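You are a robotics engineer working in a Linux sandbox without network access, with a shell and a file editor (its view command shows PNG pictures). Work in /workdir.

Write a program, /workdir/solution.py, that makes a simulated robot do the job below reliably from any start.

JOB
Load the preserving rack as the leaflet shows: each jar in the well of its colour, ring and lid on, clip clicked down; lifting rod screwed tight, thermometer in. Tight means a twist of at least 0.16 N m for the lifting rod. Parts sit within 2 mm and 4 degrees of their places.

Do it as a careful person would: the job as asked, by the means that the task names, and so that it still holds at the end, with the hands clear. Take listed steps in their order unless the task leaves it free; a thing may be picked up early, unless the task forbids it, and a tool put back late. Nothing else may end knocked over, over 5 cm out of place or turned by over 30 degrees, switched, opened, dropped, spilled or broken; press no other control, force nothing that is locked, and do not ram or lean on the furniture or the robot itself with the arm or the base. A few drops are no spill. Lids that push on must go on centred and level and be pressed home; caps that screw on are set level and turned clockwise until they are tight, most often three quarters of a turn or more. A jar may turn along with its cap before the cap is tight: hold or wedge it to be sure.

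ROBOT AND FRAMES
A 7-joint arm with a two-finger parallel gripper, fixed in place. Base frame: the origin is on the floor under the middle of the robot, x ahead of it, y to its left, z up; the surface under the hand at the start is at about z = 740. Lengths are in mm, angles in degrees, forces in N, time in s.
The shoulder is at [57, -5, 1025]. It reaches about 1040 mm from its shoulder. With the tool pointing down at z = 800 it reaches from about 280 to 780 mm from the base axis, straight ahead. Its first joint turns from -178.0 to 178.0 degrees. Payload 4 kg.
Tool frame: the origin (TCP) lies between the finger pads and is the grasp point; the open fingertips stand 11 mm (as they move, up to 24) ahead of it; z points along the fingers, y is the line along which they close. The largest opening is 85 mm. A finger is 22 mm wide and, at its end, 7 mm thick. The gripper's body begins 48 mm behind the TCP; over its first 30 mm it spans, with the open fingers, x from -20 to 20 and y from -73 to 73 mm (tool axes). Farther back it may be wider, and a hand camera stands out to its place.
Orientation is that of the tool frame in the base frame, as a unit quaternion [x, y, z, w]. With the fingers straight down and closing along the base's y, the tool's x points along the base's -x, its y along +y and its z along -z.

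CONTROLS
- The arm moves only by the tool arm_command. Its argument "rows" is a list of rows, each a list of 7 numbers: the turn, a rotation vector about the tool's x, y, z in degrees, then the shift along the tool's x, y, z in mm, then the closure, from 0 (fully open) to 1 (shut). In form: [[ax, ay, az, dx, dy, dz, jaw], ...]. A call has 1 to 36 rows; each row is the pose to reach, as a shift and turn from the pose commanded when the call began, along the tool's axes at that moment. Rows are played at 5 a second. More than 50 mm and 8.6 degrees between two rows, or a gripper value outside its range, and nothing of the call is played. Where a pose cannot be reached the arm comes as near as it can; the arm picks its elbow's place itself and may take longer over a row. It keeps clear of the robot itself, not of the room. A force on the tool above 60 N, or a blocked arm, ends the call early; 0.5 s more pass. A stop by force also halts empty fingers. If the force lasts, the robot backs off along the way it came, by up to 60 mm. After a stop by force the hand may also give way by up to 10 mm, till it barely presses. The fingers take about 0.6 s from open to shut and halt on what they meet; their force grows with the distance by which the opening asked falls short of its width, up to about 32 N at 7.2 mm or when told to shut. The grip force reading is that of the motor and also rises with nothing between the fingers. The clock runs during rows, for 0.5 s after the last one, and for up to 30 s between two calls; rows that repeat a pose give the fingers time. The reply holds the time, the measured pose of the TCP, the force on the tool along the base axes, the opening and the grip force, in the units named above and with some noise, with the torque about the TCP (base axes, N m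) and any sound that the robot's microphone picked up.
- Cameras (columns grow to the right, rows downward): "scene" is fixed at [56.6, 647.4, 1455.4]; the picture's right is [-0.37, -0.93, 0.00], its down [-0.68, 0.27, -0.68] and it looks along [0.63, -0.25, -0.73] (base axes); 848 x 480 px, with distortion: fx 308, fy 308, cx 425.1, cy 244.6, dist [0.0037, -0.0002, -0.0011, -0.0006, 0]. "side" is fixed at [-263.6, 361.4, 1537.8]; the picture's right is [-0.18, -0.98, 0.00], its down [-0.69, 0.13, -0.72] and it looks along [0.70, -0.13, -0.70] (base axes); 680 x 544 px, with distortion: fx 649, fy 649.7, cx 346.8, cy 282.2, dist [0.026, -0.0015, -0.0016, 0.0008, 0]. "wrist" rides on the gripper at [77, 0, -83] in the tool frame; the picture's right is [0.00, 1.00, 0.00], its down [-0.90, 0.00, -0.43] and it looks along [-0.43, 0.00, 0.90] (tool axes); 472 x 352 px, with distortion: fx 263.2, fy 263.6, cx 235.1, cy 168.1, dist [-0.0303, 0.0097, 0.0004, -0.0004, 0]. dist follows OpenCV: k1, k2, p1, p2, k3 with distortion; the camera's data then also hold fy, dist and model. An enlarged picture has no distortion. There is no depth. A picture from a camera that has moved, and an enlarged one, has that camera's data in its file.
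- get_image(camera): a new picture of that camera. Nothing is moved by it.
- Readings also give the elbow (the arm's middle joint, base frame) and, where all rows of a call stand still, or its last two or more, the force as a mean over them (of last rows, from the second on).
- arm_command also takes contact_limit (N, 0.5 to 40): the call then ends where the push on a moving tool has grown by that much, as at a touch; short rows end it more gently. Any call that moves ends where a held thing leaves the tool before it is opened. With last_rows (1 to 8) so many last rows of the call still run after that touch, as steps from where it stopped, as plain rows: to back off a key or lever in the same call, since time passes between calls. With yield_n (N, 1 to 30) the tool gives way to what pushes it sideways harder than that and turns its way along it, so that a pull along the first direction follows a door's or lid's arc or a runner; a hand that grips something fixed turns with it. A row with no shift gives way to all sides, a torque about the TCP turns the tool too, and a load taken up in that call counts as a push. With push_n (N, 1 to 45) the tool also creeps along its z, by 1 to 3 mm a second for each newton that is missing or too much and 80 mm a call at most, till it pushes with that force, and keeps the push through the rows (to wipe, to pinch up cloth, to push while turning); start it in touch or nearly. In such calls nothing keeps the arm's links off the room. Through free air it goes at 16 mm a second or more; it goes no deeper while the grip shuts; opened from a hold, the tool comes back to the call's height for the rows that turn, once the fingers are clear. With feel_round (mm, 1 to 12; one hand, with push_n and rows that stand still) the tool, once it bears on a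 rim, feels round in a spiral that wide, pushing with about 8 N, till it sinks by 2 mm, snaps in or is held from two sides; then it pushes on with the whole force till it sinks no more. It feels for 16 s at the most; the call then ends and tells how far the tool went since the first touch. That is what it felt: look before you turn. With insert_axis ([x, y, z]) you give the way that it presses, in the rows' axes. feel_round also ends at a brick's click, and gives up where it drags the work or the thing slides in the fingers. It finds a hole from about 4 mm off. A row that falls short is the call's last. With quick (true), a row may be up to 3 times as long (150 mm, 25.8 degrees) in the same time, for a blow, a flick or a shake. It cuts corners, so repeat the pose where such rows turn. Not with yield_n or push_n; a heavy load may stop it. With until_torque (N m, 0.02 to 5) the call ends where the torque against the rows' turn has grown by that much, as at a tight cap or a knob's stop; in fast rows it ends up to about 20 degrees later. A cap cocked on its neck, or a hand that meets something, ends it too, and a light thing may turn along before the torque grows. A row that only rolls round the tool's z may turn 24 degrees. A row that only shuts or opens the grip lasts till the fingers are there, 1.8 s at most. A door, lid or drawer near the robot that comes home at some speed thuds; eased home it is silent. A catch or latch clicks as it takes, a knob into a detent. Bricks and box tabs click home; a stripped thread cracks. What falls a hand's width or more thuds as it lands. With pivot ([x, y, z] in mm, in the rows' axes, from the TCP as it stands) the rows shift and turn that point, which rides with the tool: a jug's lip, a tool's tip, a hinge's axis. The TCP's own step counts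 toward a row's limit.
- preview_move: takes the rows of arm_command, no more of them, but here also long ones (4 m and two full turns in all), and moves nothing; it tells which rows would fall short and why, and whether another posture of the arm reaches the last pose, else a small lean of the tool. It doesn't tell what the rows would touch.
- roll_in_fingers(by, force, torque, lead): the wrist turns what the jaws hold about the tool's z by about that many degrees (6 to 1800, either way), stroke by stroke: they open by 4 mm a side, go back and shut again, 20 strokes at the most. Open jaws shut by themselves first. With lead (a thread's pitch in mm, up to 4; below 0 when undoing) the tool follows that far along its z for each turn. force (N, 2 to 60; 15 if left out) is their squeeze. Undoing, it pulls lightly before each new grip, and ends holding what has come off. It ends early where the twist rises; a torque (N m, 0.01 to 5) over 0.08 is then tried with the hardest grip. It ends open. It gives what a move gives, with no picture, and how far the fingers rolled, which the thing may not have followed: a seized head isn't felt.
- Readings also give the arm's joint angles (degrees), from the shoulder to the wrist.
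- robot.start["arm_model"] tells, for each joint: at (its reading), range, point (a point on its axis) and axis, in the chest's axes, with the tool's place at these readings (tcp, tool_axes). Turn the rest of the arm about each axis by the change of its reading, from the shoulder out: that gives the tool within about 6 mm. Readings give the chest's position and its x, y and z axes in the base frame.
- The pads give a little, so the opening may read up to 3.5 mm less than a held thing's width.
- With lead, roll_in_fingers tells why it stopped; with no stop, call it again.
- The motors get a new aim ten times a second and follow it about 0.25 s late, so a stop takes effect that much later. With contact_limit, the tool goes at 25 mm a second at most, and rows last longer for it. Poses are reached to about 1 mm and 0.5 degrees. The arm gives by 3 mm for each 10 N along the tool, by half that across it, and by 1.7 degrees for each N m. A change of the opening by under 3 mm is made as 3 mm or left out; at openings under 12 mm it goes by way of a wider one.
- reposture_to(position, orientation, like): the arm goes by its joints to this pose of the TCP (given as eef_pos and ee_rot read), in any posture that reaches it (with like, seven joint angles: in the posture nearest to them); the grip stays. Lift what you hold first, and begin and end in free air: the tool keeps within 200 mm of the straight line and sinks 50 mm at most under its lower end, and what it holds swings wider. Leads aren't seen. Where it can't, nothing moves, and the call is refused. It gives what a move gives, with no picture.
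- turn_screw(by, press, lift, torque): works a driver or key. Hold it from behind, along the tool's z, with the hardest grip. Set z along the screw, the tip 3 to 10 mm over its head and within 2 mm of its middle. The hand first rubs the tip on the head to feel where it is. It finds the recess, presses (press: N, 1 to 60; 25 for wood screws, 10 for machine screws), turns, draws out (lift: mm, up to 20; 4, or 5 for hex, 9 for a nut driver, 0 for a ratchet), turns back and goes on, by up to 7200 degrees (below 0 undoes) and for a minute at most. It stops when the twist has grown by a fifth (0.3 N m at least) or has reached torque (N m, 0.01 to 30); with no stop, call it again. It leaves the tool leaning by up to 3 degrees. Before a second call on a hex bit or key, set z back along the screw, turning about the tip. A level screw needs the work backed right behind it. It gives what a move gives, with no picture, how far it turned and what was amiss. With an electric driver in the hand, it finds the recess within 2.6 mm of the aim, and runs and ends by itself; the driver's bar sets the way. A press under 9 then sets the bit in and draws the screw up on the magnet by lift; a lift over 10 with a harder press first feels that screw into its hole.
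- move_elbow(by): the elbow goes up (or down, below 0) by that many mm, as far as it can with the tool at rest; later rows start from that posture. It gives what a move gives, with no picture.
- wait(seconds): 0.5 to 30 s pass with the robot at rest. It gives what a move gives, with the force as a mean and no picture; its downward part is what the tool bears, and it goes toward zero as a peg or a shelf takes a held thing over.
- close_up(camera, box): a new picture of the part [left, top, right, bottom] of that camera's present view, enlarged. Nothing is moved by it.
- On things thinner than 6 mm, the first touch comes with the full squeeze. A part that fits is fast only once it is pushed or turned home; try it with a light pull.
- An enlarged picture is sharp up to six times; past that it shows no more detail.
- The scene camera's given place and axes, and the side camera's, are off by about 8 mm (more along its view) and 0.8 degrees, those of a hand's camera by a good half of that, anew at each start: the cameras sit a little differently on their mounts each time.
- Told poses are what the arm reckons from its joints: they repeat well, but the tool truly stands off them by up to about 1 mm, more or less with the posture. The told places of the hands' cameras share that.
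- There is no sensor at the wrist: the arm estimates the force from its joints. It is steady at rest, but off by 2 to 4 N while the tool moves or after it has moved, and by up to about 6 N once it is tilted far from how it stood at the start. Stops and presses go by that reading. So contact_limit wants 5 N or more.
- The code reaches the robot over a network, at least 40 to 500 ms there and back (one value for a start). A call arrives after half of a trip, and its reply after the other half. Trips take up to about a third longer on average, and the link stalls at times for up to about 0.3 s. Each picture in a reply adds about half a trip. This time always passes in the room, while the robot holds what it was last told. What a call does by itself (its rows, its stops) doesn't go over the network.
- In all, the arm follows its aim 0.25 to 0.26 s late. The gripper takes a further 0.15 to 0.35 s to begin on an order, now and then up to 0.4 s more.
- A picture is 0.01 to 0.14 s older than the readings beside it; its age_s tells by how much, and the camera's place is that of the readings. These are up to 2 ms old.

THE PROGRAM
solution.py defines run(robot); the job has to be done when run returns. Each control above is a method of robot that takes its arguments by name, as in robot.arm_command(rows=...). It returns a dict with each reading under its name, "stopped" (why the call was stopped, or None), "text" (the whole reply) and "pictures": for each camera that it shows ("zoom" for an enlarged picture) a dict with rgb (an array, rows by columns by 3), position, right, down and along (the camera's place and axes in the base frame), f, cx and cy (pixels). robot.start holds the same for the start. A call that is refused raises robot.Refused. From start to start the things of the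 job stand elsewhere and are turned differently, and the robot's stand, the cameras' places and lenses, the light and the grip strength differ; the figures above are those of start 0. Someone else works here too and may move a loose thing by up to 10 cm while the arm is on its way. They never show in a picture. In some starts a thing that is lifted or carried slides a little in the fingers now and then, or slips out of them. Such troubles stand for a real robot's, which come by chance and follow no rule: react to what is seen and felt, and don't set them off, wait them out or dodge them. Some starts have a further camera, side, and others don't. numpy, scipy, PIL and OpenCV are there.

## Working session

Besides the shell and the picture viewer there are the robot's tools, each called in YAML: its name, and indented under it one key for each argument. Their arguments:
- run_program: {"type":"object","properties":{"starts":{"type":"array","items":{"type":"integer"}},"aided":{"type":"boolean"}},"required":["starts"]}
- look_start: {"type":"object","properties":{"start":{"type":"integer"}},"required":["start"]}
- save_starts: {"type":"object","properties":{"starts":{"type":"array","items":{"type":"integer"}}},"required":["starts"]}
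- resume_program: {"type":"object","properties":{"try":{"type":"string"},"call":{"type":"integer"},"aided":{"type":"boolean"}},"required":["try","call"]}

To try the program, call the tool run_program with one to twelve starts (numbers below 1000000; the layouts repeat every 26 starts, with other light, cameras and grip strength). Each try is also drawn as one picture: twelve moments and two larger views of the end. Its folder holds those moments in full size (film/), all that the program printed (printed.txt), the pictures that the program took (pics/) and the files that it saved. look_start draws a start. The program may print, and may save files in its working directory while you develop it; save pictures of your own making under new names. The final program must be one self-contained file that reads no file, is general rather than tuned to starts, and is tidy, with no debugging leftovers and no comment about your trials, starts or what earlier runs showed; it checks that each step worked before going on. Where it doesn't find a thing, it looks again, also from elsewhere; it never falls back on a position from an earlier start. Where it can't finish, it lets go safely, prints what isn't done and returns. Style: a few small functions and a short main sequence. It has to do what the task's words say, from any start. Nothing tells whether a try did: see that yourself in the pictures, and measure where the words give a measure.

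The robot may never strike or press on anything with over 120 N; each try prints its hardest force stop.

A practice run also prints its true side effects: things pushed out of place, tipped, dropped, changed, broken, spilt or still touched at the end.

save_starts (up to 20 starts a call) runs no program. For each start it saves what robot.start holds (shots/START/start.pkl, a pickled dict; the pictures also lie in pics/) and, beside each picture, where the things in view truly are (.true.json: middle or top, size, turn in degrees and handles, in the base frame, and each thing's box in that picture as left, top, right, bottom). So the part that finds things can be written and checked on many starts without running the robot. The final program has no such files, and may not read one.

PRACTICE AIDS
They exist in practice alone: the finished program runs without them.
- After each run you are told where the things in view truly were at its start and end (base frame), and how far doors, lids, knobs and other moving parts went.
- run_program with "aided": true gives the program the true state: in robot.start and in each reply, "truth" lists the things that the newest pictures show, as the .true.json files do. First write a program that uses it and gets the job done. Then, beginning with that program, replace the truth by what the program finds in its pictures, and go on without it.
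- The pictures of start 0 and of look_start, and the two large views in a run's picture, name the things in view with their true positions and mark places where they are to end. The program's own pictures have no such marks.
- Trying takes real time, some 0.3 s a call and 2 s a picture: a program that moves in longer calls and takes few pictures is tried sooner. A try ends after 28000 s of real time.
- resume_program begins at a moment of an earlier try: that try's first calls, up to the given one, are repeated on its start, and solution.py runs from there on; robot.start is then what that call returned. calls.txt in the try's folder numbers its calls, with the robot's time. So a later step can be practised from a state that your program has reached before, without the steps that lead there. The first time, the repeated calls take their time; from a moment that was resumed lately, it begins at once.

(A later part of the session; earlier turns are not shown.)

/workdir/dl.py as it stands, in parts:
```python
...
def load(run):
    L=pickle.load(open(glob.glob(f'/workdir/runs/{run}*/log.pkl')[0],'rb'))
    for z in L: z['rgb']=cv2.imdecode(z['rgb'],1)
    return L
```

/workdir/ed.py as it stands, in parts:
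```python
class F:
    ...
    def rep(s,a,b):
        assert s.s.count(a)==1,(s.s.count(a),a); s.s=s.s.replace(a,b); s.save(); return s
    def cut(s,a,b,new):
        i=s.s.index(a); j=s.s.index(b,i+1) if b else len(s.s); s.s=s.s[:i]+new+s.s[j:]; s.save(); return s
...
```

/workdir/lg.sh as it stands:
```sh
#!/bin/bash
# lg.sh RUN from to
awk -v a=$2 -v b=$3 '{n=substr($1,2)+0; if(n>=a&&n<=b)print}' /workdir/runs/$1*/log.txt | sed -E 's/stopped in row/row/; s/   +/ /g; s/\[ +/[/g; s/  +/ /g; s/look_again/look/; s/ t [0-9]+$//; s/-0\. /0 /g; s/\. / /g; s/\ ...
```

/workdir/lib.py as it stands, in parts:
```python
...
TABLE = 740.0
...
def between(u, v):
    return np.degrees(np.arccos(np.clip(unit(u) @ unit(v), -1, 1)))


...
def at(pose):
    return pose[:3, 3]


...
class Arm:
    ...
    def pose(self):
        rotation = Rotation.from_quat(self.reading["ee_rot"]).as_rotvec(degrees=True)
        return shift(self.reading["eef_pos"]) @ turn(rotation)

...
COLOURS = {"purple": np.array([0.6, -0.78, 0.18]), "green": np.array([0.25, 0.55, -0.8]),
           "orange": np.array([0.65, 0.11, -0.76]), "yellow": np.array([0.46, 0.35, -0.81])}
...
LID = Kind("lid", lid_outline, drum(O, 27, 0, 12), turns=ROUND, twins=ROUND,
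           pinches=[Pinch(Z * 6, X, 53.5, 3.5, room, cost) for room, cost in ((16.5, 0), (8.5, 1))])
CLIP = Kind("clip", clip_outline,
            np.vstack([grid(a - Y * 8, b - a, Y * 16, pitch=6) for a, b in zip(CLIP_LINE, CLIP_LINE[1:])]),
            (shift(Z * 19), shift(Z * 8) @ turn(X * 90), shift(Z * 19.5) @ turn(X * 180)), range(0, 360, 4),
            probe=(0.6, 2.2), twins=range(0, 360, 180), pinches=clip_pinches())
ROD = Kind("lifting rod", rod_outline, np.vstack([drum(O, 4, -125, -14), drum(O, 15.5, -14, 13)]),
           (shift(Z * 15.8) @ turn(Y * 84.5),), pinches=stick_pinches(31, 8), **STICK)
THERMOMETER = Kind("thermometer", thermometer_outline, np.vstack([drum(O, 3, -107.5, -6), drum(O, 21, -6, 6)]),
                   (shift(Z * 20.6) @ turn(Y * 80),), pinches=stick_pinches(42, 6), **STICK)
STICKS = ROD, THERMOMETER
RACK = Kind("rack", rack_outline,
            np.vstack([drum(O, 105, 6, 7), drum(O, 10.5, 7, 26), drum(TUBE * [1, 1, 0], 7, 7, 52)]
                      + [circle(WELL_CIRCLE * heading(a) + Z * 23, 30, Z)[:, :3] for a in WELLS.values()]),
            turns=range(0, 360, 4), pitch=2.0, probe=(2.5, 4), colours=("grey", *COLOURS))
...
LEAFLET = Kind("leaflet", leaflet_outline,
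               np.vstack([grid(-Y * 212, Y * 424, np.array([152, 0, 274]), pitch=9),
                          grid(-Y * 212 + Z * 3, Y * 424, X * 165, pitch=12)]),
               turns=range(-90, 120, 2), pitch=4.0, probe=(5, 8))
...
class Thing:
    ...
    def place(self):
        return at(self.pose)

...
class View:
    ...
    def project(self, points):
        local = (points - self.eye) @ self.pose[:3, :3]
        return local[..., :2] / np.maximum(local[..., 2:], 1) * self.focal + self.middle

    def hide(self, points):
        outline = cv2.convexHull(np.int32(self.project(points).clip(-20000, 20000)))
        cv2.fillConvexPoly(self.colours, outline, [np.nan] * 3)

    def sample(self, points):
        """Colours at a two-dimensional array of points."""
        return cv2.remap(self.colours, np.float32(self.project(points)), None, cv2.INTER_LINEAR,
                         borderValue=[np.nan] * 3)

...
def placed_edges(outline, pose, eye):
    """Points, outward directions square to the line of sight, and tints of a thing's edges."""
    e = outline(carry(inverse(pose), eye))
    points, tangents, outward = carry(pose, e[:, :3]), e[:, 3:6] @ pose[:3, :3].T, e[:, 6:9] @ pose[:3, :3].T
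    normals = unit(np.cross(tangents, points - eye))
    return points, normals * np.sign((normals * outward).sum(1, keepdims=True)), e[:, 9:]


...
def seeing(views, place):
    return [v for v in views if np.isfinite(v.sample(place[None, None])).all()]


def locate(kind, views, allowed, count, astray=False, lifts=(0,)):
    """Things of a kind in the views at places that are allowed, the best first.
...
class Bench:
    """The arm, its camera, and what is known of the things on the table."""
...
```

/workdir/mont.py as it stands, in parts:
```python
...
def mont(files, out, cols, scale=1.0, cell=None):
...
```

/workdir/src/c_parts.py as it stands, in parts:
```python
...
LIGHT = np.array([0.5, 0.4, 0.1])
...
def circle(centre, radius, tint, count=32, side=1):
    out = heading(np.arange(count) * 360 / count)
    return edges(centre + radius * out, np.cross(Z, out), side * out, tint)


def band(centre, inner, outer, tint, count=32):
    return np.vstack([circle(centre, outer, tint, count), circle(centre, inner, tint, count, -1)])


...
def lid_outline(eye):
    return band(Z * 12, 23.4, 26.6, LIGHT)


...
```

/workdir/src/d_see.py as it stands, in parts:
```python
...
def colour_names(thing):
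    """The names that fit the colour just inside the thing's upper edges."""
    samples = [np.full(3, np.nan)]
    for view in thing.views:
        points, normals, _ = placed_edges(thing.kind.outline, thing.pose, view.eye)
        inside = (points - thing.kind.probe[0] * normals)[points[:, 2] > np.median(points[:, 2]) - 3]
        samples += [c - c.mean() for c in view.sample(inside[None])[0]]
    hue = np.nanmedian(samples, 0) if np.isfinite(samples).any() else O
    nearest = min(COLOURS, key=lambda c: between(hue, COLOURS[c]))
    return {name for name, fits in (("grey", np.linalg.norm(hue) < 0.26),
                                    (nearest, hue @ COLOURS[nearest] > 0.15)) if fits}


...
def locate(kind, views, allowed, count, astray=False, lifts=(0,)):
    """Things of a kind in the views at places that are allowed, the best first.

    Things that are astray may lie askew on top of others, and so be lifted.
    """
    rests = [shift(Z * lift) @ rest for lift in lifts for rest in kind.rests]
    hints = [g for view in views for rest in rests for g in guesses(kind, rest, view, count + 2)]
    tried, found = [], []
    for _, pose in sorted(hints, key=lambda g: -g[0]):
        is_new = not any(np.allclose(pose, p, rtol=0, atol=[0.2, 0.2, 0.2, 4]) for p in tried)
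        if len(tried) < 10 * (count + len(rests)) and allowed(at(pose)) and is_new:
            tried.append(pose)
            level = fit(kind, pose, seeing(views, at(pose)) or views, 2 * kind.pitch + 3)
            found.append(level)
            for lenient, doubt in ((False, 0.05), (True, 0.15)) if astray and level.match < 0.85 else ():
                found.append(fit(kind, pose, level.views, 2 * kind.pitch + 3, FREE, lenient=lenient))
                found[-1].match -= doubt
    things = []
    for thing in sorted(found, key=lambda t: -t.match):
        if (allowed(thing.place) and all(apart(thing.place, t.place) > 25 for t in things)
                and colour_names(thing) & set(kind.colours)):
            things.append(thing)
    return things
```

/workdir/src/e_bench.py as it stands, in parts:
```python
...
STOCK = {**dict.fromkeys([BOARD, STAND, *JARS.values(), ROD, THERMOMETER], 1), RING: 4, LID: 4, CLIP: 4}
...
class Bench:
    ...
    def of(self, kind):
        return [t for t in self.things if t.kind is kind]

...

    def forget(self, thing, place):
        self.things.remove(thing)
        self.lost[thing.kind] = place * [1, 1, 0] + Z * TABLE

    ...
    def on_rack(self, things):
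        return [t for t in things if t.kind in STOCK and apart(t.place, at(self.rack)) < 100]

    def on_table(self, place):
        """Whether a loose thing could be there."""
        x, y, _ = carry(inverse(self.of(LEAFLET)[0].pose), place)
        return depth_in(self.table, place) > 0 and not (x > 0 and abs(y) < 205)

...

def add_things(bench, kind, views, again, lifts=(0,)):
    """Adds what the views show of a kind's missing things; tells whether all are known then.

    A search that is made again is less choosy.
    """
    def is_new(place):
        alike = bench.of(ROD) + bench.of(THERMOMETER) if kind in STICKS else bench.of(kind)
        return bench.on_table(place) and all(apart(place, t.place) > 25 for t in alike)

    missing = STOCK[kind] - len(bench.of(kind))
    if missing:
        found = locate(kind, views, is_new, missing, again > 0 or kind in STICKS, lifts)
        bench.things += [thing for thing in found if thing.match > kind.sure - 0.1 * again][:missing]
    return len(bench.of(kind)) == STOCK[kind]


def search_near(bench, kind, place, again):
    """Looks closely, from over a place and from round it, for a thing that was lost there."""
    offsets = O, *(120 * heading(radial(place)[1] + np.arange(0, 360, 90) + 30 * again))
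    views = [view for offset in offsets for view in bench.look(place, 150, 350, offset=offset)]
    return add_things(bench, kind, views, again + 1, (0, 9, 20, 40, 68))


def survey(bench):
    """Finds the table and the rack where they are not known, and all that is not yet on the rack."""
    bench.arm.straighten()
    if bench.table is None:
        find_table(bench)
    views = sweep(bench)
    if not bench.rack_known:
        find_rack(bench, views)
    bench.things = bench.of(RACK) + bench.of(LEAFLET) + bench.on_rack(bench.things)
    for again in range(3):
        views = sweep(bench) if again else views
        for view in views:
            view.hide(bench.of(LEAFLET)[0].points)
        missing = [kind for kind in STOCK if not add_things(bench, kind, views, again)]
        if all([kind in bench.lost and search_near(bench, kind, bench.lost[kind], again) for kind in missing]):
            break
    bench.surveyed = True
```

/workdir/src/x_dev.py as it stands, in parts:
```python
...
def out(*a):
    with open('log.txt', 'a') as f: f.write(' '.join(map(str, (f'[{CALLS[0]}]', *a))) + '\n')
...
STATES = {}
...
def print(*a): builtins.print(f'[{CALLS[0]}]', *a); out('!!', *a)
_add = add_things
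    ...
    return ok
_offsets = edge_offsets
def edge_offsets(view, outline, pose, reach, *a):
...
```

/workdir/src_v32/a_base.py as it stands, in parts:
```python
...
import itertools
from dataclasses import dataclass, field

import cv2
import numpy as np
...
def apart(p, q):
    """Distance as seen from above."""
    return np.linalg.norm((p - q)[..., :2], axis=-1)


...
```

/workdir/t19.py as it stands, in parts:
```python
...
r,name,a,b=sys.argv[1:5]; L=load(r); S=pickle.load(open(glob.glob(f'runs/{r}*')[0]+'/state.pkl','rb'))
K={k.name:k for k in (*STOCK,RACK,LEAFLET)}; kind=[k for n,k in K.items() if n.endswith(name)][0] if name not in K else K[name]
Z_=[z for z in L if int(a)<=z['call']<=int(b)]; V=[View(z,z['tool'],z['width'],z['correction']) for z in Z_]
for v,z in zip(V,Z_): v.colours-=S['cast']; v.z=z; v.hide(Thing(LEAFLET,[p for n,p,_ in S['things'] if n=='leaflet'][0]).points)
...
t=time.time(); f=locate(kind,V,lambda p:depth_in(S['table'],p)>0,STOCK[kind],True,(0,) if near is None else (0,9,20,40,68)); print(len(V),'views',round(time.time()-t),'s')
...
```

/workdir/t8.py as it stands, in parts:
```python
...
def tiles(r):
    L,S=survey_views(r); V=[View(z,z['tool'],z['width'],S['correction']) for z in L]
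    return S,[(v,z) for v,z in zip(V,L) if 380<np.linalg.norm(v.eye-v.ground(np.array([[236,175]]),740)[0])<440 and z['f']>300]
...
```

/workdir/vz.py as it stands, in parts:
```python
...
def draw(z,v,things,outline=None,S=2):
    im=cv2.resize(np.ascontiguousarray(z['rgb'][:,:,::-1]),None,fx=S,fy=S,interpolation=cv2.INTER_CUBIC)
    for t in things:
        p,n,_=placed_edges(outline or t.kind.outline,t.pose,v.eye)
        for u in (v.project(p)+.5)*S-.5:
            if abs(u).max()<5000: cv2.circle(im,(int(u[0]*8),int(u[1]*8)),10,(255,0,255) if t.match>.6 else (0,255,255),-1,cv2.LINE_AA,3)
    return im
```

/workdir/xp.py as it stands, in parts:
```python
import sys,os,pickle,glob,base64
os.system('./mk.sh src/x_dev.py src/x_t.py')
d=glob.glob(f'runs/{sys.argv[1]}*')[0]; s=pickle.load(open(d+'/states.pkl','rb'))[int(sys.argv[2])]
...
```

View /workdir/tmp/m1.png

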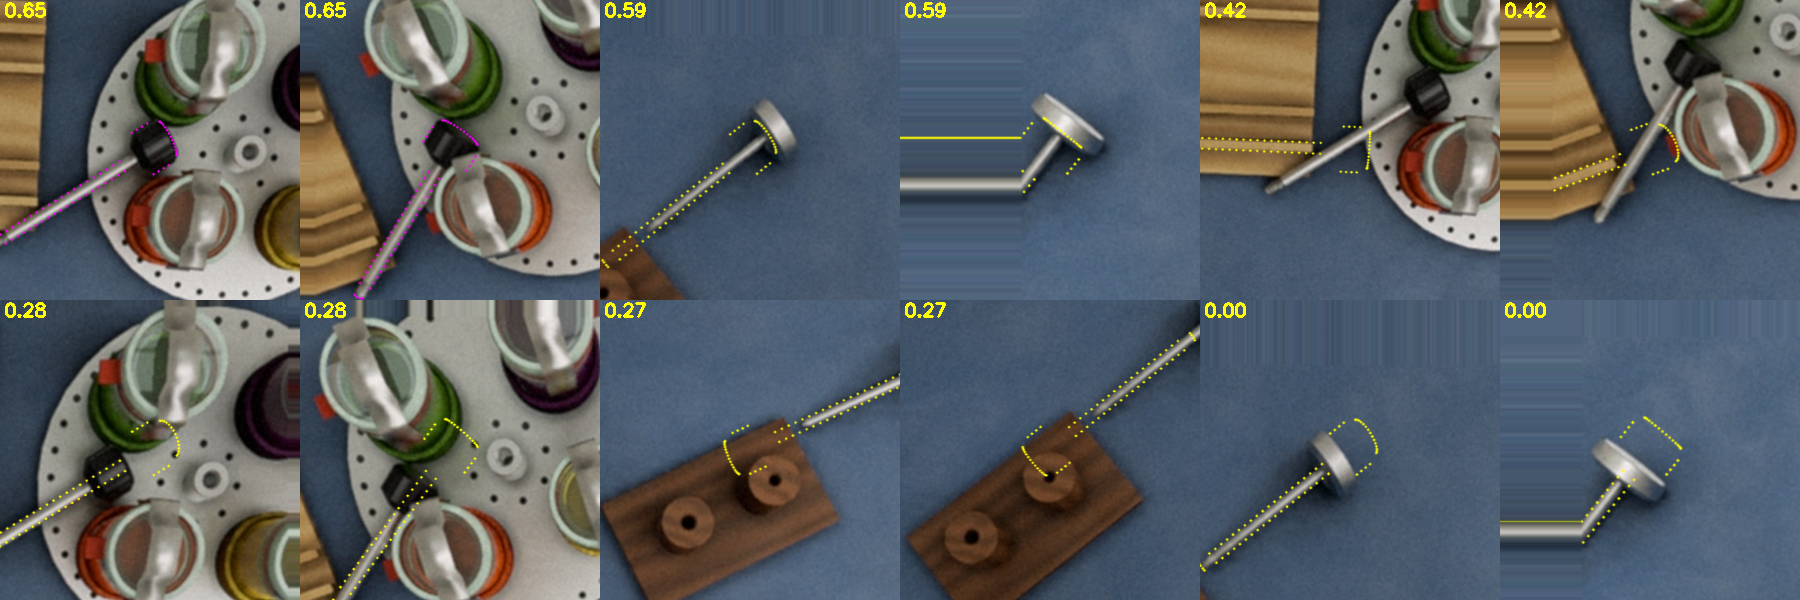

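```bash
cd /workdir; python - <<'E'
from ed import *
F('e_bench.py').cut("def add_things(","def search_near(",'''def add_things(bench, kinds, views, again, lifts=(0,)):
    """Adds what the views show of missing things, the clearest first; a repeated search is less choosy."""
    def is_new(kind, place):
        alike = bench.of(ROD) + bench.of(THERMOMETER) if kind in STICKS else bench.of(kind)
        return bench.on_table(place) and all(apart(place, t.place) > 25 for t in alike)

    found = [thing for kind in kinds for thing in locate(
        kind, views, partial(is_new, kind), bench.lacks(kind), again > 0 or kind in STICKS, lifts)]
    for thing in sorted(found, key=lambda t: -t.match):
        kind = thing.kind
        if thing.match > kind.sure - 0.1 * again and bench.lacks(kind) and is_new(kind, thing.place):
            bench.things.append(thing)


''').rep("    return add_things(bench, kind, views, again + 1, (0, 9, 20, 40, 68))","    add_things(bench, [kind], views, again + 1, (0, 9, 20, 40, 68))"
).rep("""        missing = [kind for kind in STOCK if not add_things(bench, kind, views, again)]
        if all([kind in bench.lost and search_near(bench, kind, bench.lost[kind], again) for kind in missing]):
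            break
""","""        add_things(bench, filter(bench.lacks, STOCK), views, again)
        for kind in filter(bench.lacks, bench.lost):
            search_near(bench, kind, bench.lost[kind], again)
        if not any(map(bench.lacks, STOCK)):
            break
""").rep("""    def forget(self""","""    def lacks(self, kind):
        return STOCK[kind] - len(self.of(kind))

    def forget(self""")
F('a_base.py').rep("from dataclasses import dataclass, field\n","from dataclasses import dataclass, field\nfrom functools import partial\n")
F('x_dev.py').cut("def add_things(bench, kind","_offsets =",'''def add_things(bench, kinds, views, *a):
    n = len(bench.things); t0 = time.time(); _add(bench, kinds, views, *a); lack = [k.name for k in STOCK if bench.lacks(k)]
    if len(STATES) or lack: out('  found', *a, f'{time.time()-t0:.0f}s', ' '.join(f'{t.kind.name[:5]} {t.place[0]:.0f},{t.place[1]:.0f},{t.place[2]:.0f}:{t.match:.2f}' for t in bench.things[n:] if t.match < .8 or n > 5 and len(bench.things) - n < 4), 'LACK' * bool(lack), *lack)
''')
E
./mk.sh; python t19.py 032_start14 thermometer 615 690; cp tmp/m.png tmp/m1.png; python t19.py 032_start14 ring 255 470 400,507;  python -c "
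import cv2,numpy as np
a=cv2.imread('tmp/m1.png')[:300];b=cv2.imread('tmp/m.png');cv2.imwrite('tmp/m.png',np.vstack([a,b]))"
```

```text
24 views 7 s
0.68 [842.4 290.7 767.2] axis [-0.91 -0.35  0.24] x [-0.22 -0.09 -0.97] 5
0.45 [575.6 240.3 760.6] axis [-0.21  0.96  0.17] x [-0.04  0.17 -0.98] 4
0.26 [578.7 215.  755.9] axis [-0.26  0.95  0.19] x [-0.05  0.18 -0.98] 2
0.17 [601.2 125.2 760.6] axis [ 0.23 -0.96  0.17] x [ 0.04 -0.17 -0.98] 3
0.00 [948.4 341.6 760.6] axis [0.84 0.52 0.17] x [ 0.15  0.09 -0.98] 2
true preserving thermometer [889.0, 308.0, 755.0] -70.0 76 [720.0, 791.0]
14 views 24 s
0.87 [451.  579.6 755. ] axis [0. 0. 1.] x [ 0.74 -0.68  0.  ] 10
0.85 [381.7 644.5 754.5] axis [-0.01 -0.02  1.  ] x [ 0.73 -0.68 -0.  ] 9
0.85 [322.9 581.4 755. ] axis [0. 0. 1.] x [ 0.74 -0.67  0.  ] 12
0.42 [491.4 285.5 749. ] axis [0. 0. 1.] x [ 0.96 -0.29  0.  ] 3
0.28 [400.2 627.4 800.7] axis [-0.09  0.15  0.98] x [ 0.6  -0.78  0.17] 6
0.25 [490.4 421.7 759.8] axis [ 0.03 -0.    1.  ] x [ 0.97 -0.25 -0.03] 6
true rubber sealing ring [327.0, 577.0, 756.0] 47.0 0 [755.0, 757.0]
true rubber sealing ring [395.0, 497.0, 770.0] -11.0 77 [735.0, 806.0]
true rubber sealing ring [386.0, 640.0, 756.0] 47.0 0 [755.0, 757.0]
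true rubber sealing ring [455.0, 575.0, 756.0] 47.0 0 [755.0, 757.0]
```

View /workdir/tmp/m.png

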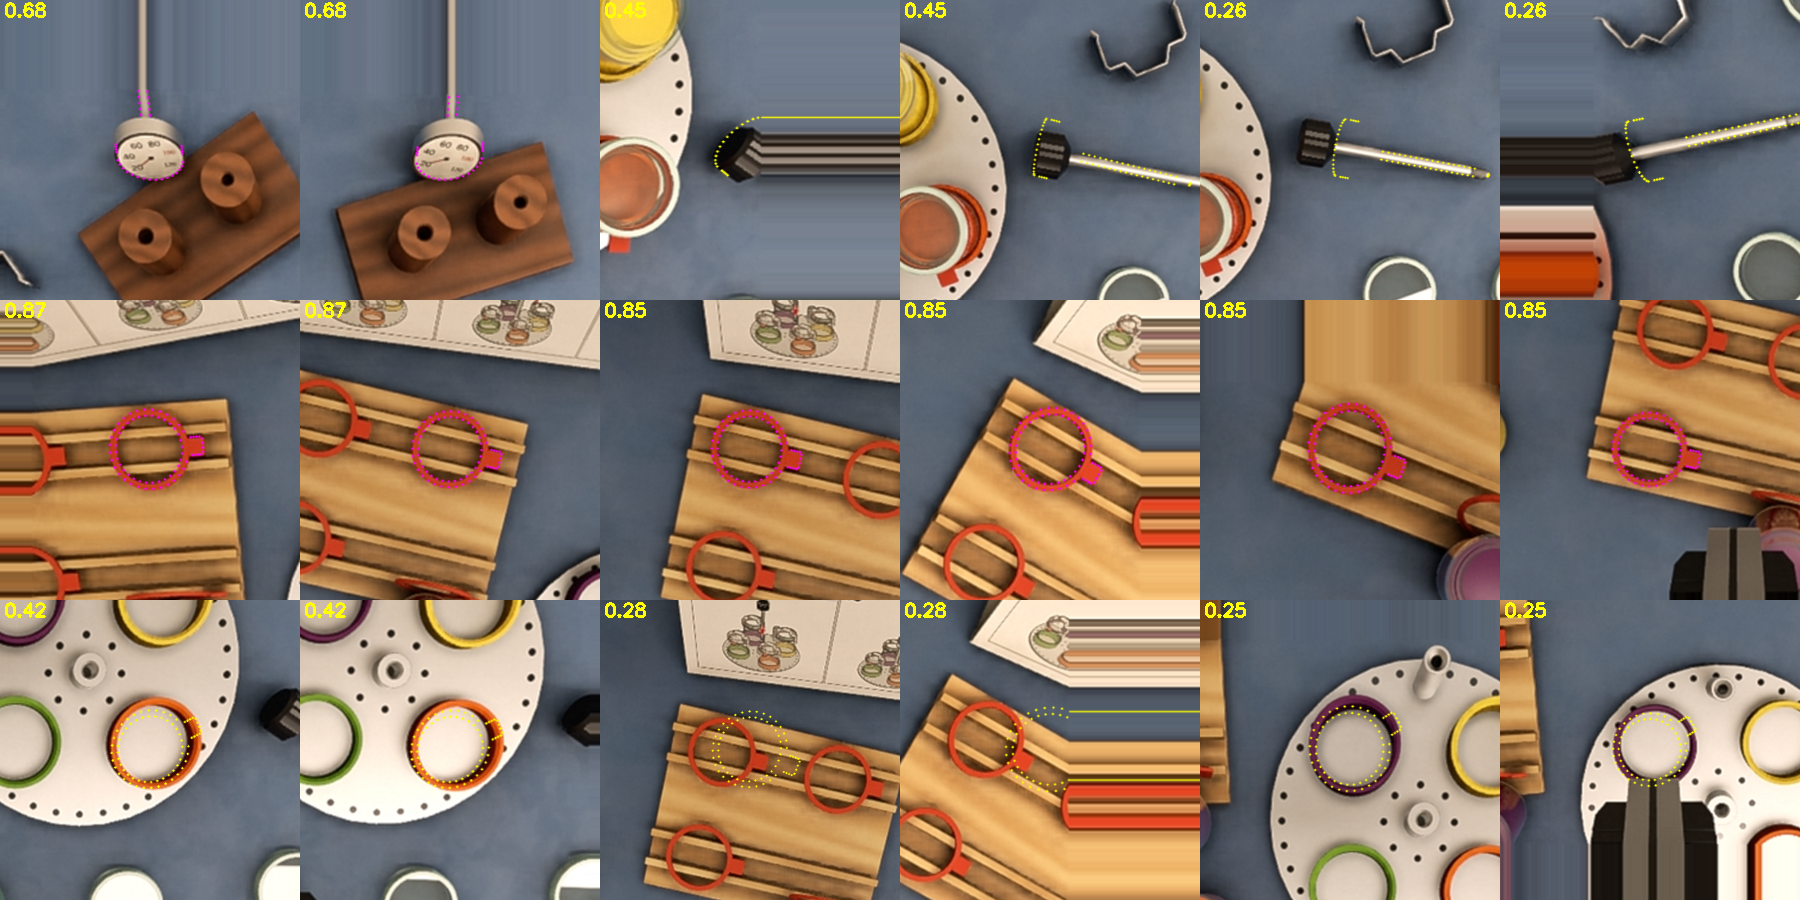

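```bash
cd /workdir; cat t8.py | head -12; cat > t20.py <<'E'
"offline: the first survey of a run with the present code; lowest true match and best ghost (also astray) of each kind"
import sys,mock,time,lib; from t8 import *
K={k.name:k for k in (*STOCK,RACK,LEAFLET)}
for r in sys.argv[1:]:
    S,T=tiles(r); T=[v for v,z in T]; b=Bench.__new__(Bench); b.table=S['table']
    S0=pickle.load(open(glob.glob(f'runs/{r}*')[0]+'/states.pkl','rb'))[0]
    b.things=[Thing(K[n],p) for n,p,_ in S0['things'] if n in('rack','leaflet')]
    for v in T: v.hide(b.of(LEAFLET)[0].points); v.colours-=S0['cast']
    t0=time.time(); add_things(b,list(STOCK),T,0); s=f'{r} {time.time()-t0:.0f}s'
    for t in b.things:
        if not any(n==t.kind.name and apart(at(p),t.place)<6 and between(p[:3,2],t.pose[:3,2])<12 for n,p,_ in S0['things']): s+=f' ODD({t.kind.name} {t.place.round()} {t.match:.2f})'
    for k in list(STOCK)[2:]:
        alike=b.of(ROD)+b.of(THERMOMETER) if k in STICKS else b.of(k)
        f=locate(k,T,lambda p:b.on_table(p) and all(apart(p,t.place)>45 for t in alike),1,True)
        s+=f' | {k.name[:3]} '+'LACK'*b.lacks(k)+f'{100*min([t.match for t in b.of(k)],default=0):.0f}/'+(f'{100*f[0].match:.0f}'+'R'*int(apart(f[0].place,at(b.rack))<100) if f else '')
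    print(s,flush=True)
E
(timeout 560 python t20.py 032_start14 032_start17 032_start22 032_start23 032_start24 032_start25 > tmp/a.txt 2>&1 &  timeout 560 python t20.py 032_start26 032_start27 032_start29 032_start32 032_start34 032_start36 > tmp/b.txt 2>&1; wait); cat tmp/a.txt tmp/b.txt
```

```text
"offline: the survey views of each jar, with the hue inside"
import sys,json; from t7 import *
def truth(n): 
    T={}
    for c in ('side','scene'):
        for f in glob.glob(f'shots/{n%26}/pics/000_{c}.true.json'):
            for t in json.load(open(f))['things']: T[(t['name'],tuple(np.round(np.array(t['centre'])/20)))]=t
    return list(T.values())
def tiles(r):
    L,S=survey_views(r); V=[View(z,z['tool'],z['width'],S['correction']) for z in L]
    return S,[(v,z) for v,z in zip(V,L) if 380<np.linalg.norm(v.eye-v.ground(np.array([[236,175]]),740)[0])<440 and z['f']>300]
if __name__=='__main__':
032_start14 128s ODD(thermometer [842. 290. 768.] 0.75) | pur 69/ | gre 69/ | ora 81/29 | yel 91/ | lif 89/9 | the 75/13 | rin 75/35R | lid 86/59 | cli 96/38R
032_start17 57s | pur 69/ | gre 85/ | ora 84/28 | yel 90/ | lif 98/39 | the 84/23 | rin 77/40R | lid 83/68R | cli 79/41
032_start22 56s | pur 76/ | gre 76/ | ora 83/53 | yel 91/ | lif 97/24R | the 88/22R | rin 75/33R | lid 86/71R | cli 86/40R
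032_start26 41s | pur 63/ | gre 79/ | ora 91/25 | yel 82/ | lif 78/42 | the 84/31 | rin 80/36R | lid 79/68R | cli 97/51
032_start27 50s | pur 66/ | gre 82/ | ora 84/38 | yel 64/ | lif 76/37 | the 87/35 | rin 75/36R | lid 84/72R | cli 92/41
032_start29 87s | pur 59/ | gre 91/ | ora 88/24 | yel 96/ | lif 96/25 | the 90/27R | rin 91/32R | lid LACKLACK89/44 | cli 90/63
032_start32 37s | pur 54/ | gre 84/ | ora 96/29 | yel 88/ | lif 94/42 | the 82/32 | rin 82/36R | lid 89/70R | cli 94/51
032_start34 39s | pur 50/ | gre 83/ | ora 97/38 | yel 92/ | lif 90/23R | the 83/20R | rin 83/31R | lid 84/70R | cli 96/60
```

```bash
cd /workdir; python t19.py 032_start27 lid 10 110; cp tmp/m.png tmp/m1.png; python t19.py 032_start29 lid 10 125; ./lg.sh 032_start29 0 200 | grep -E "found|lid|STEP" | head;  python -c "
import cv2,numpy as np
a=cv2.imread('tmp/m1.png');b=cv2.imread('tmp/m.png');cv2.imwrite('tmp/m.png',np.vstack([a,b]))"
```

```text
34 views 4 s
0.82 [477.9 -85.6 727.2] axis [ 0.05 -0.02  1.  ] x [ 1.    0.   -0.05] 6
0.80 [ 417.8 -179.6  727.4] axis [0.02 0.01 1.  ] x [ 1.    0.   -0.02] 4
0.76 [ 511.3 -268.8  726.2] axis [ 0.06 -0.03  1.  ] x [ 1.    0.01 -0.06] 4
0.72 [ 642.9 -413.   726.5] axis [0.01 0.01 1.  ] x [ 1.    0.   -0.01] 3
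0.53 [626.5  20.  726.6] axis [-0.06 -0.    1.  ] x [1.   0.03 0.06] 14
0.21 [ 713.  -113.9  740. ] axis [0. 0. 1.] x [ 1. -0.  0.] 6
true glass jar lid [419.0, -178.0, 746.0] -49.0 0 [740.0, 752.0]
true glass jar lid [513.0, -268.0, 746.0] -103.0 0 [740.0, 752.0]
true glass jar lid [479.0, -84.0, 746.0] -90.0 0 [740.0, 752.0]
true glass jar lid [643.0, -411.0, 746.0] -28.0 0 [740.0, 752.0]
39 views 4 s
0.55 [ 741.3 -120.9  740. ] axis [0. 0. 1.] x [1. 0. 0.] 7
0.50 [433.6 163.9 740. ] axis [0. 0. 1.] x [1. 0. 0.] 10
0.48 [834.  -56.6 734.6] axis [0.   0.01 1.  ] x [ 1.  0. -0.] 7
0.47 [577.6 -26.5 740. ] axis [0. 0. 1.] x [1. 0. 0.] 5
0.28 [785.2 202.6 740. ] axis [0. 0. 1.] x [1. 0. 0.] 8
0.26 [603.9 314.9 738.5] axis [-0.11 -0.11  0.99] x [ 0.99 -0.03  0.1 ] 16
true glass jar lid [435.0, 164.0, 746.0] -132.0 0 [740.0, 752.0]
true glass jar lid [743.0, -121.0, 746.0] 74.0 0 [740.0, 752.0]
true glass jar lid [579.0, -27.0, 746.0] -29.0 0 [740.0, 752.0]
true glass jar lid [828.0, -50.0, 746.0] 97.0 0 [740.0, 752.0]
[98] found lid False 
[164] lid [741.3 -120.9 740 ] yaw 0.0 tilt 0.0 m 0.95 v3 TRUE [743.0, -121.0, 746.0
[164] lid [826.5 -50.6 740 ] yaw -0.0 tilt 0.0 m 0.93 v6 TRUE [828.0, -50.0, 746.0]
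[164] lid [433.5 163.9 740 ] yaw 0.0 tilt 0.0 m 0.91 v5 TRUE [435.0, 164.0, 746.0]
[164] lid [577.6 -26.5 740 ] yaw 0.0 tilt 0.0 m 0.90 v2 TRUE [579.0, -27.0, 746.0]
[164] STEP 0 seat_jar purple
[180] STEP 1 seat_jar green
[196] STEP 2 seat_jar orange
```

View /workdir/tmp/m.png

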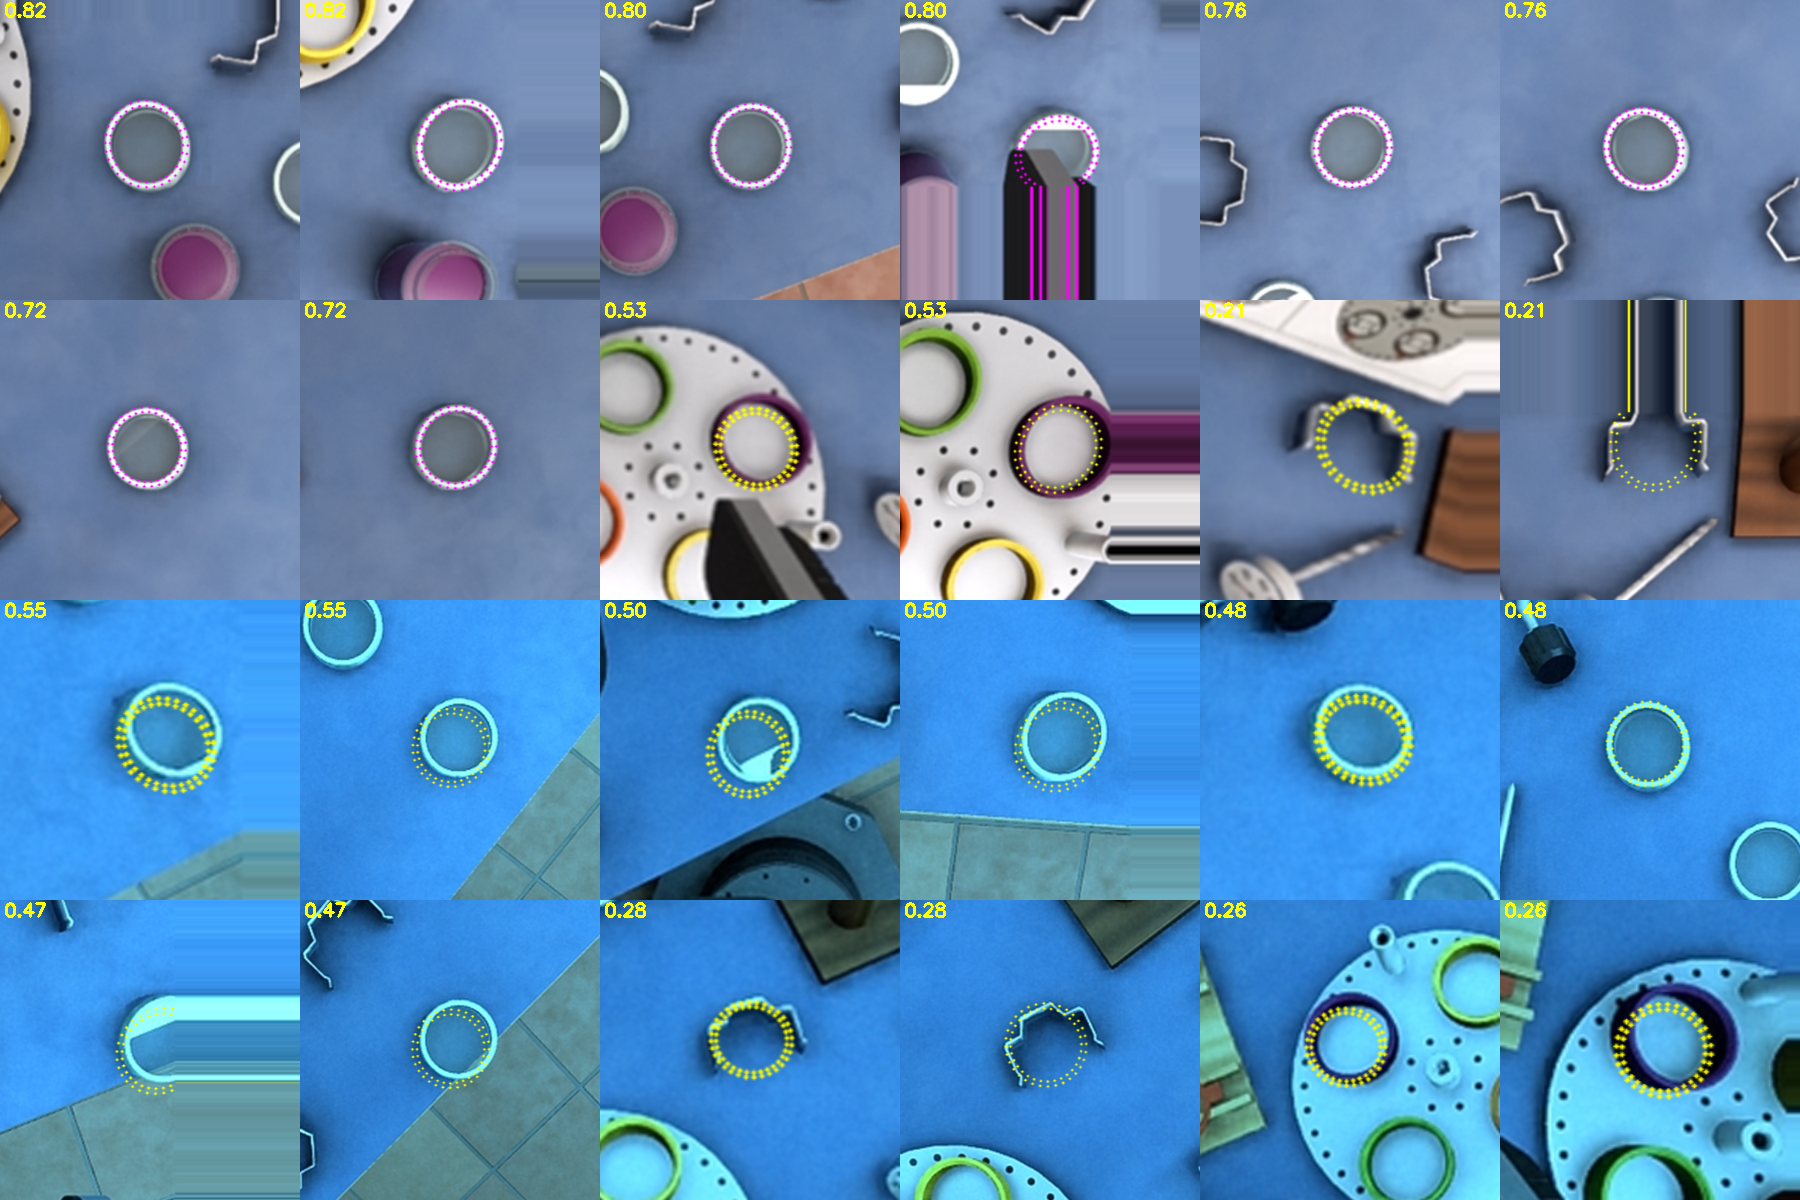

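```bash
cd /workdir; sed -i "s/V=\[View(z,z\['tool'\],z\['width'\],z\['correction'\]) for z in Z_\]/V=[View(z,z['tool'],z['width'],S['correction']) for z in Z_]/" t19.py
cat > t21.py <<'E'
"hue inside the known things"
import sys,warnings; from t8 import *
warnings.simplefilter('ignore')
K={k.name:k for k in (*STOCK,RACK,LEAFLET)}
for d in sorted(glob.glob('runs/03[12]*')):
    r=d[5:]; S,T=tiles(r); T=[v for v,z in T]; S0=pickle.load(open(d+'/states.pkl','rb'))[0]; s=r+str(S0['cast'].round(2))
    for v in T: v.colours-=S0['cast']
    for k in (LID,CLIP,ROD,THERMOMETER):
        H=[]
        for n,p,_ in S0['things']:
            if n==k.name:
                sm=[]
                for view in seeing(T,at(p)):
                    points,normals,_=placed_edges(k.outline,p,view.eye); inside=(points-k.probe[0]*normals)[points[:,2]>np.median(points[:,2])-3]
                    sm+=[c-c.mean() for c in view.sample(inside[None])[0]]
                if sm: H.append(np.nanmedian(sm,0))
        h=max(H,key=np.linalg.norm); s+=f' | {k.name[:3]} {np.linalg.norm(h):.2f} {max(h@c for c in COLOURS.values()):.2f}'
    print(s)
E
python t21.py
```

```text
031_start11[ 0.04 -0.02 -0.02] | lid 0.05 0.03 | cli 0.03 -0.02 | lif 0.02 0.02 | the 0.03 0.03
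031_start13[-0.08  0.02  0.06] | lid 0.05 0.05 | cli 0.03 0.03 | lif 0.06 0.06 | the 0.06 0.06
031_start14[ 0.07 -0.01 -0.07] | lid 0.05 0.00 | cli 0.04 -0.02 | lif 0.01 0.01 | the 0.08 0.08
031_start15[-0.03  0.01  0.02] | lid 0.04 0.04 | cli 0.02 0.02 | lif 0.07 0.07 | the 0.05 0.05
031_start16[ 0.02 -0.02 -0.  ] | lid 0.04 0.03 | cli 0.03 -0.02 | lif 0.06 0.06 | the 0.06 0.06
031_start17[-0.01  0.    0.01] | lid 0.05 0.02 | cli 0.03 -0.01 | lif 0.06 0.06 | the 0.03 0.03
031_start18[ 0. -0.  0.] | lid 0.04 0.03 | cli 0.02 -0.01 | lif 0.06 0.06 | the 0.03 0.03
031_start19[ 0.01 -0.   -0.01] | lid 0.04 0.03 | cli 0.04 -0.01 | lif 0.02 0.02 | the 0.03 0.03
031_start20[ 0.03  0.   -0.03] | lid 0.05 0.01 | cli 0.06 -0.02 | lif 0.02 0.02 | the 0.01 0.01
031_start21[ 0.01  0.01 -0.02] | lid 0.04 0.01 | cli 0.02 -0.00 | lif 0.01 0.01 | the 0.04 0.04
032_start14[ 0.07 -0.01 -0.07] | lid 0.05 0.01 | cli 0.04 -0.02 | lif 0.01 0.00 | the 0.05 -0.02
032_start17[-0.01  0.    0.01] | lid 0.05 0.02 | cli 0.04 -0.02 | lif 0.05 0.05 | the 0.03 0.03
032_start22[ 0.02 -0.   -0.02] | lid 0.04 0.02 | cli 0.03 0.03 | lif 0.03 0.03 | the 0.03 0.03
032_start23[ 0.03  0.   -0.03] | lid 0.04 0.02 | cli 0.02 -0.01 | lif 0.02 0.02 | the 0.04 0.04
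032_start24[-0.09  0.    0.09] | lid 0.07 0.07 | cli 0.04 0.04 | lif 0.08 0.08 | the 0.09 0.09
032_start25[ 0.05 -0.02 -0.04] | lid 0.05 0.03 | cli 0.03 -0.01 | lif 0.04 0.04 | the 0.03 0.03
032_start26[-0.01  0.    0.01] | lid 0.04 0.04 | cli 0.01 0.01 | lif 0.04 0.04 | the 0.04 0.04
032_start27[-0.03 -0.02  0.05] | lid 0.06 0.06 | cli 0.03 0.03 | lif 0.07 0.07 | the 0.07 0.07
032_start29[-0.55  0.13  0.41] | lid 0.26 0.26 | cli 0.21 0.20 | lif 0.09 0.09 | the 0.12 0.12
032_start32[-0.05  0.02  0.03] | lid 0.03 0.00 | cli 0.04 -0.00 | lif 0.00 0.00 | the 0.01 0.00
032_start34[ 0.    0.   -0.01] | lid 0.04 0.02 | cli 0.03 -0.01 | lif 0.02 0.02 | the 0.01 0.01
032_start36[-0.02 -0.    0.02] | lid 0.06 0.06 | cli 0.03 0.03 | lif 0.06 0.06 | the 0.08 0.08
```

```bash
cd /workdir; python - <<'E'
from ed import *
F('d_see.py').rep("np.linalg.norm(hue) < 0.26","np.linalg.norm(hue) < 0.34").rep("""        if (allowed(thing.place) and all(apart(thing.place, t.place) > 25 for t in things)
                and colour_names(thing) & set(kind.colours)):""","""        if (allowed(thing.place) and all(apart(thing.place, t.place) > 25 for t in things)
                and thing.points[:, 2].min() > TABLE - 6 and colour_names(thing) & set(kind.colours)):""")
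F('c_parts.py').rep("""    return band(Z * 12, 23.4, 26.6, LIGHT)""","""    return np.vstack([circle(Z * 12, 26.6, LIGHT), circle(Z * 12, 23.4, 1.01 * LIGHT, side=-1)])""")
F('e_bench.py').rep("bench.of(LEAFLET) + bench.on_rack(bench.things)\n","bench.of(LEAFLET) + [t for t in bench.on_rack(bench.things) if not t.views]\n")
E
grep -n "An edge is" -A2 src/c_parts.py; ./mk.sh; time timeout 500 python t20.py 032_start27 032_start29 032_start34
```

```text
4:# An edge is a row of 12 numbers: point, tangent, a direction to the outside, and the tint
5-# (weights of log red, green and blue) in which the inside stands out from the outside.
6-
032_start27 50s | pur 66/ | gre 82/ | ora 84/38 | yel 64/ | lif 76/37 | the 87/35 | rin 75/36R | lid 84/72R | cli 92/66
032_start29 80s | pur 59/ | gre 91/ | ora 88/21 | yel 96/ | lif 96/36 | the 90/32R | rin 91/32R | lid 89/74R | cli 90/63
032_start34 43s | pur 50/ | gre 83/ | ora 97/30 | yel 92/ | lif 90/23R | the 83/20R | rin 83/31R | lid 84/70R | cli 96/61
real	6m3.741s
user	7m17.954s
sys	2m8.252s
```

```bash
cd /workdir; cat >> t20.py <<'E'
E
cat > t22.py <<'E'
"ghosts of a kind in the first survey"
import sys,time; from t8 import *; from vz import draw,mont
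K={k.name:k for k in (*STOCK,RACK,LEAFLET)}; ims=[]
for a in sys.argv[1:]:
    r,name=a.split(':'); k=K[name]; S,T=tiles(r)
    for v,z in T: v.z=z
    T=[v for v,z in T]; b=Bench.__new__(Bench); b.table=S['table']
    S0=pickle.load(open(glob.glob(f'runs/{r}*')[0]+'/states.pkl','rb'))[0]
    b.things=[Thing(K[n],p) for n,p,_ in S0['things']]
    for v in T: v.hide(b.of(LEAFLET)[0].points); v.colours-=S0['cast']
    t0=time.time(); f=locate(k,T,lambda p:b.on_table(p) and all(apart(p,t.place)>45 for t in b.of(k)),1,True); print(a,round(time.time()-t0),'s')
    for t in f[:2]:
        print(f'{t.match:.2f}',t.place.round(1),'axis',t.pose[:3,2].round(2),len(t.views))
        for v in (t.views*3)[:3]:
            im=draw(v.z,v,[t]); u=(v.project(t.place)+.5)*2; s=int(150*v.focal/np.linalg.norm(v.eye-t.place))
            im=cv2.resize(cv2.getRectSubPix(im,(2*s,2*s),tuple(map(float,u))),(260,260)); cv2.putText(im,f'{t.match:.2f}',(4,16),0,.6,(0,255,255),2); ims.append(im)
mont(ims,'tmp/m.png',6,1)
E
python t22.py 032_start27:lid 032_start27:clip 032_start34:clip
```

```text
032_start27:lid 1 s
0.72 [626.4  22.5 739.4] axis [ 0.02 -0.02  1.  ] 8
0.62 [629.4 115.8 738.3] axis [0.03 0.04 1.  ] 7
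032_start27:clip 27 s
0.66 [674.9 391.4 759.5] axis [ 0.  0. -1.] 4
0.41 [564.2 240.  759.8] axis [ 0.16  0.21 -0.97] 3
032_start34:clip 24 s
0.61 [415.4 631.8 759.5] axis [-0. -0. -1.] 5
0.60 [510.  543.4 759.5] axis [-0. -0. -1.] 4
```

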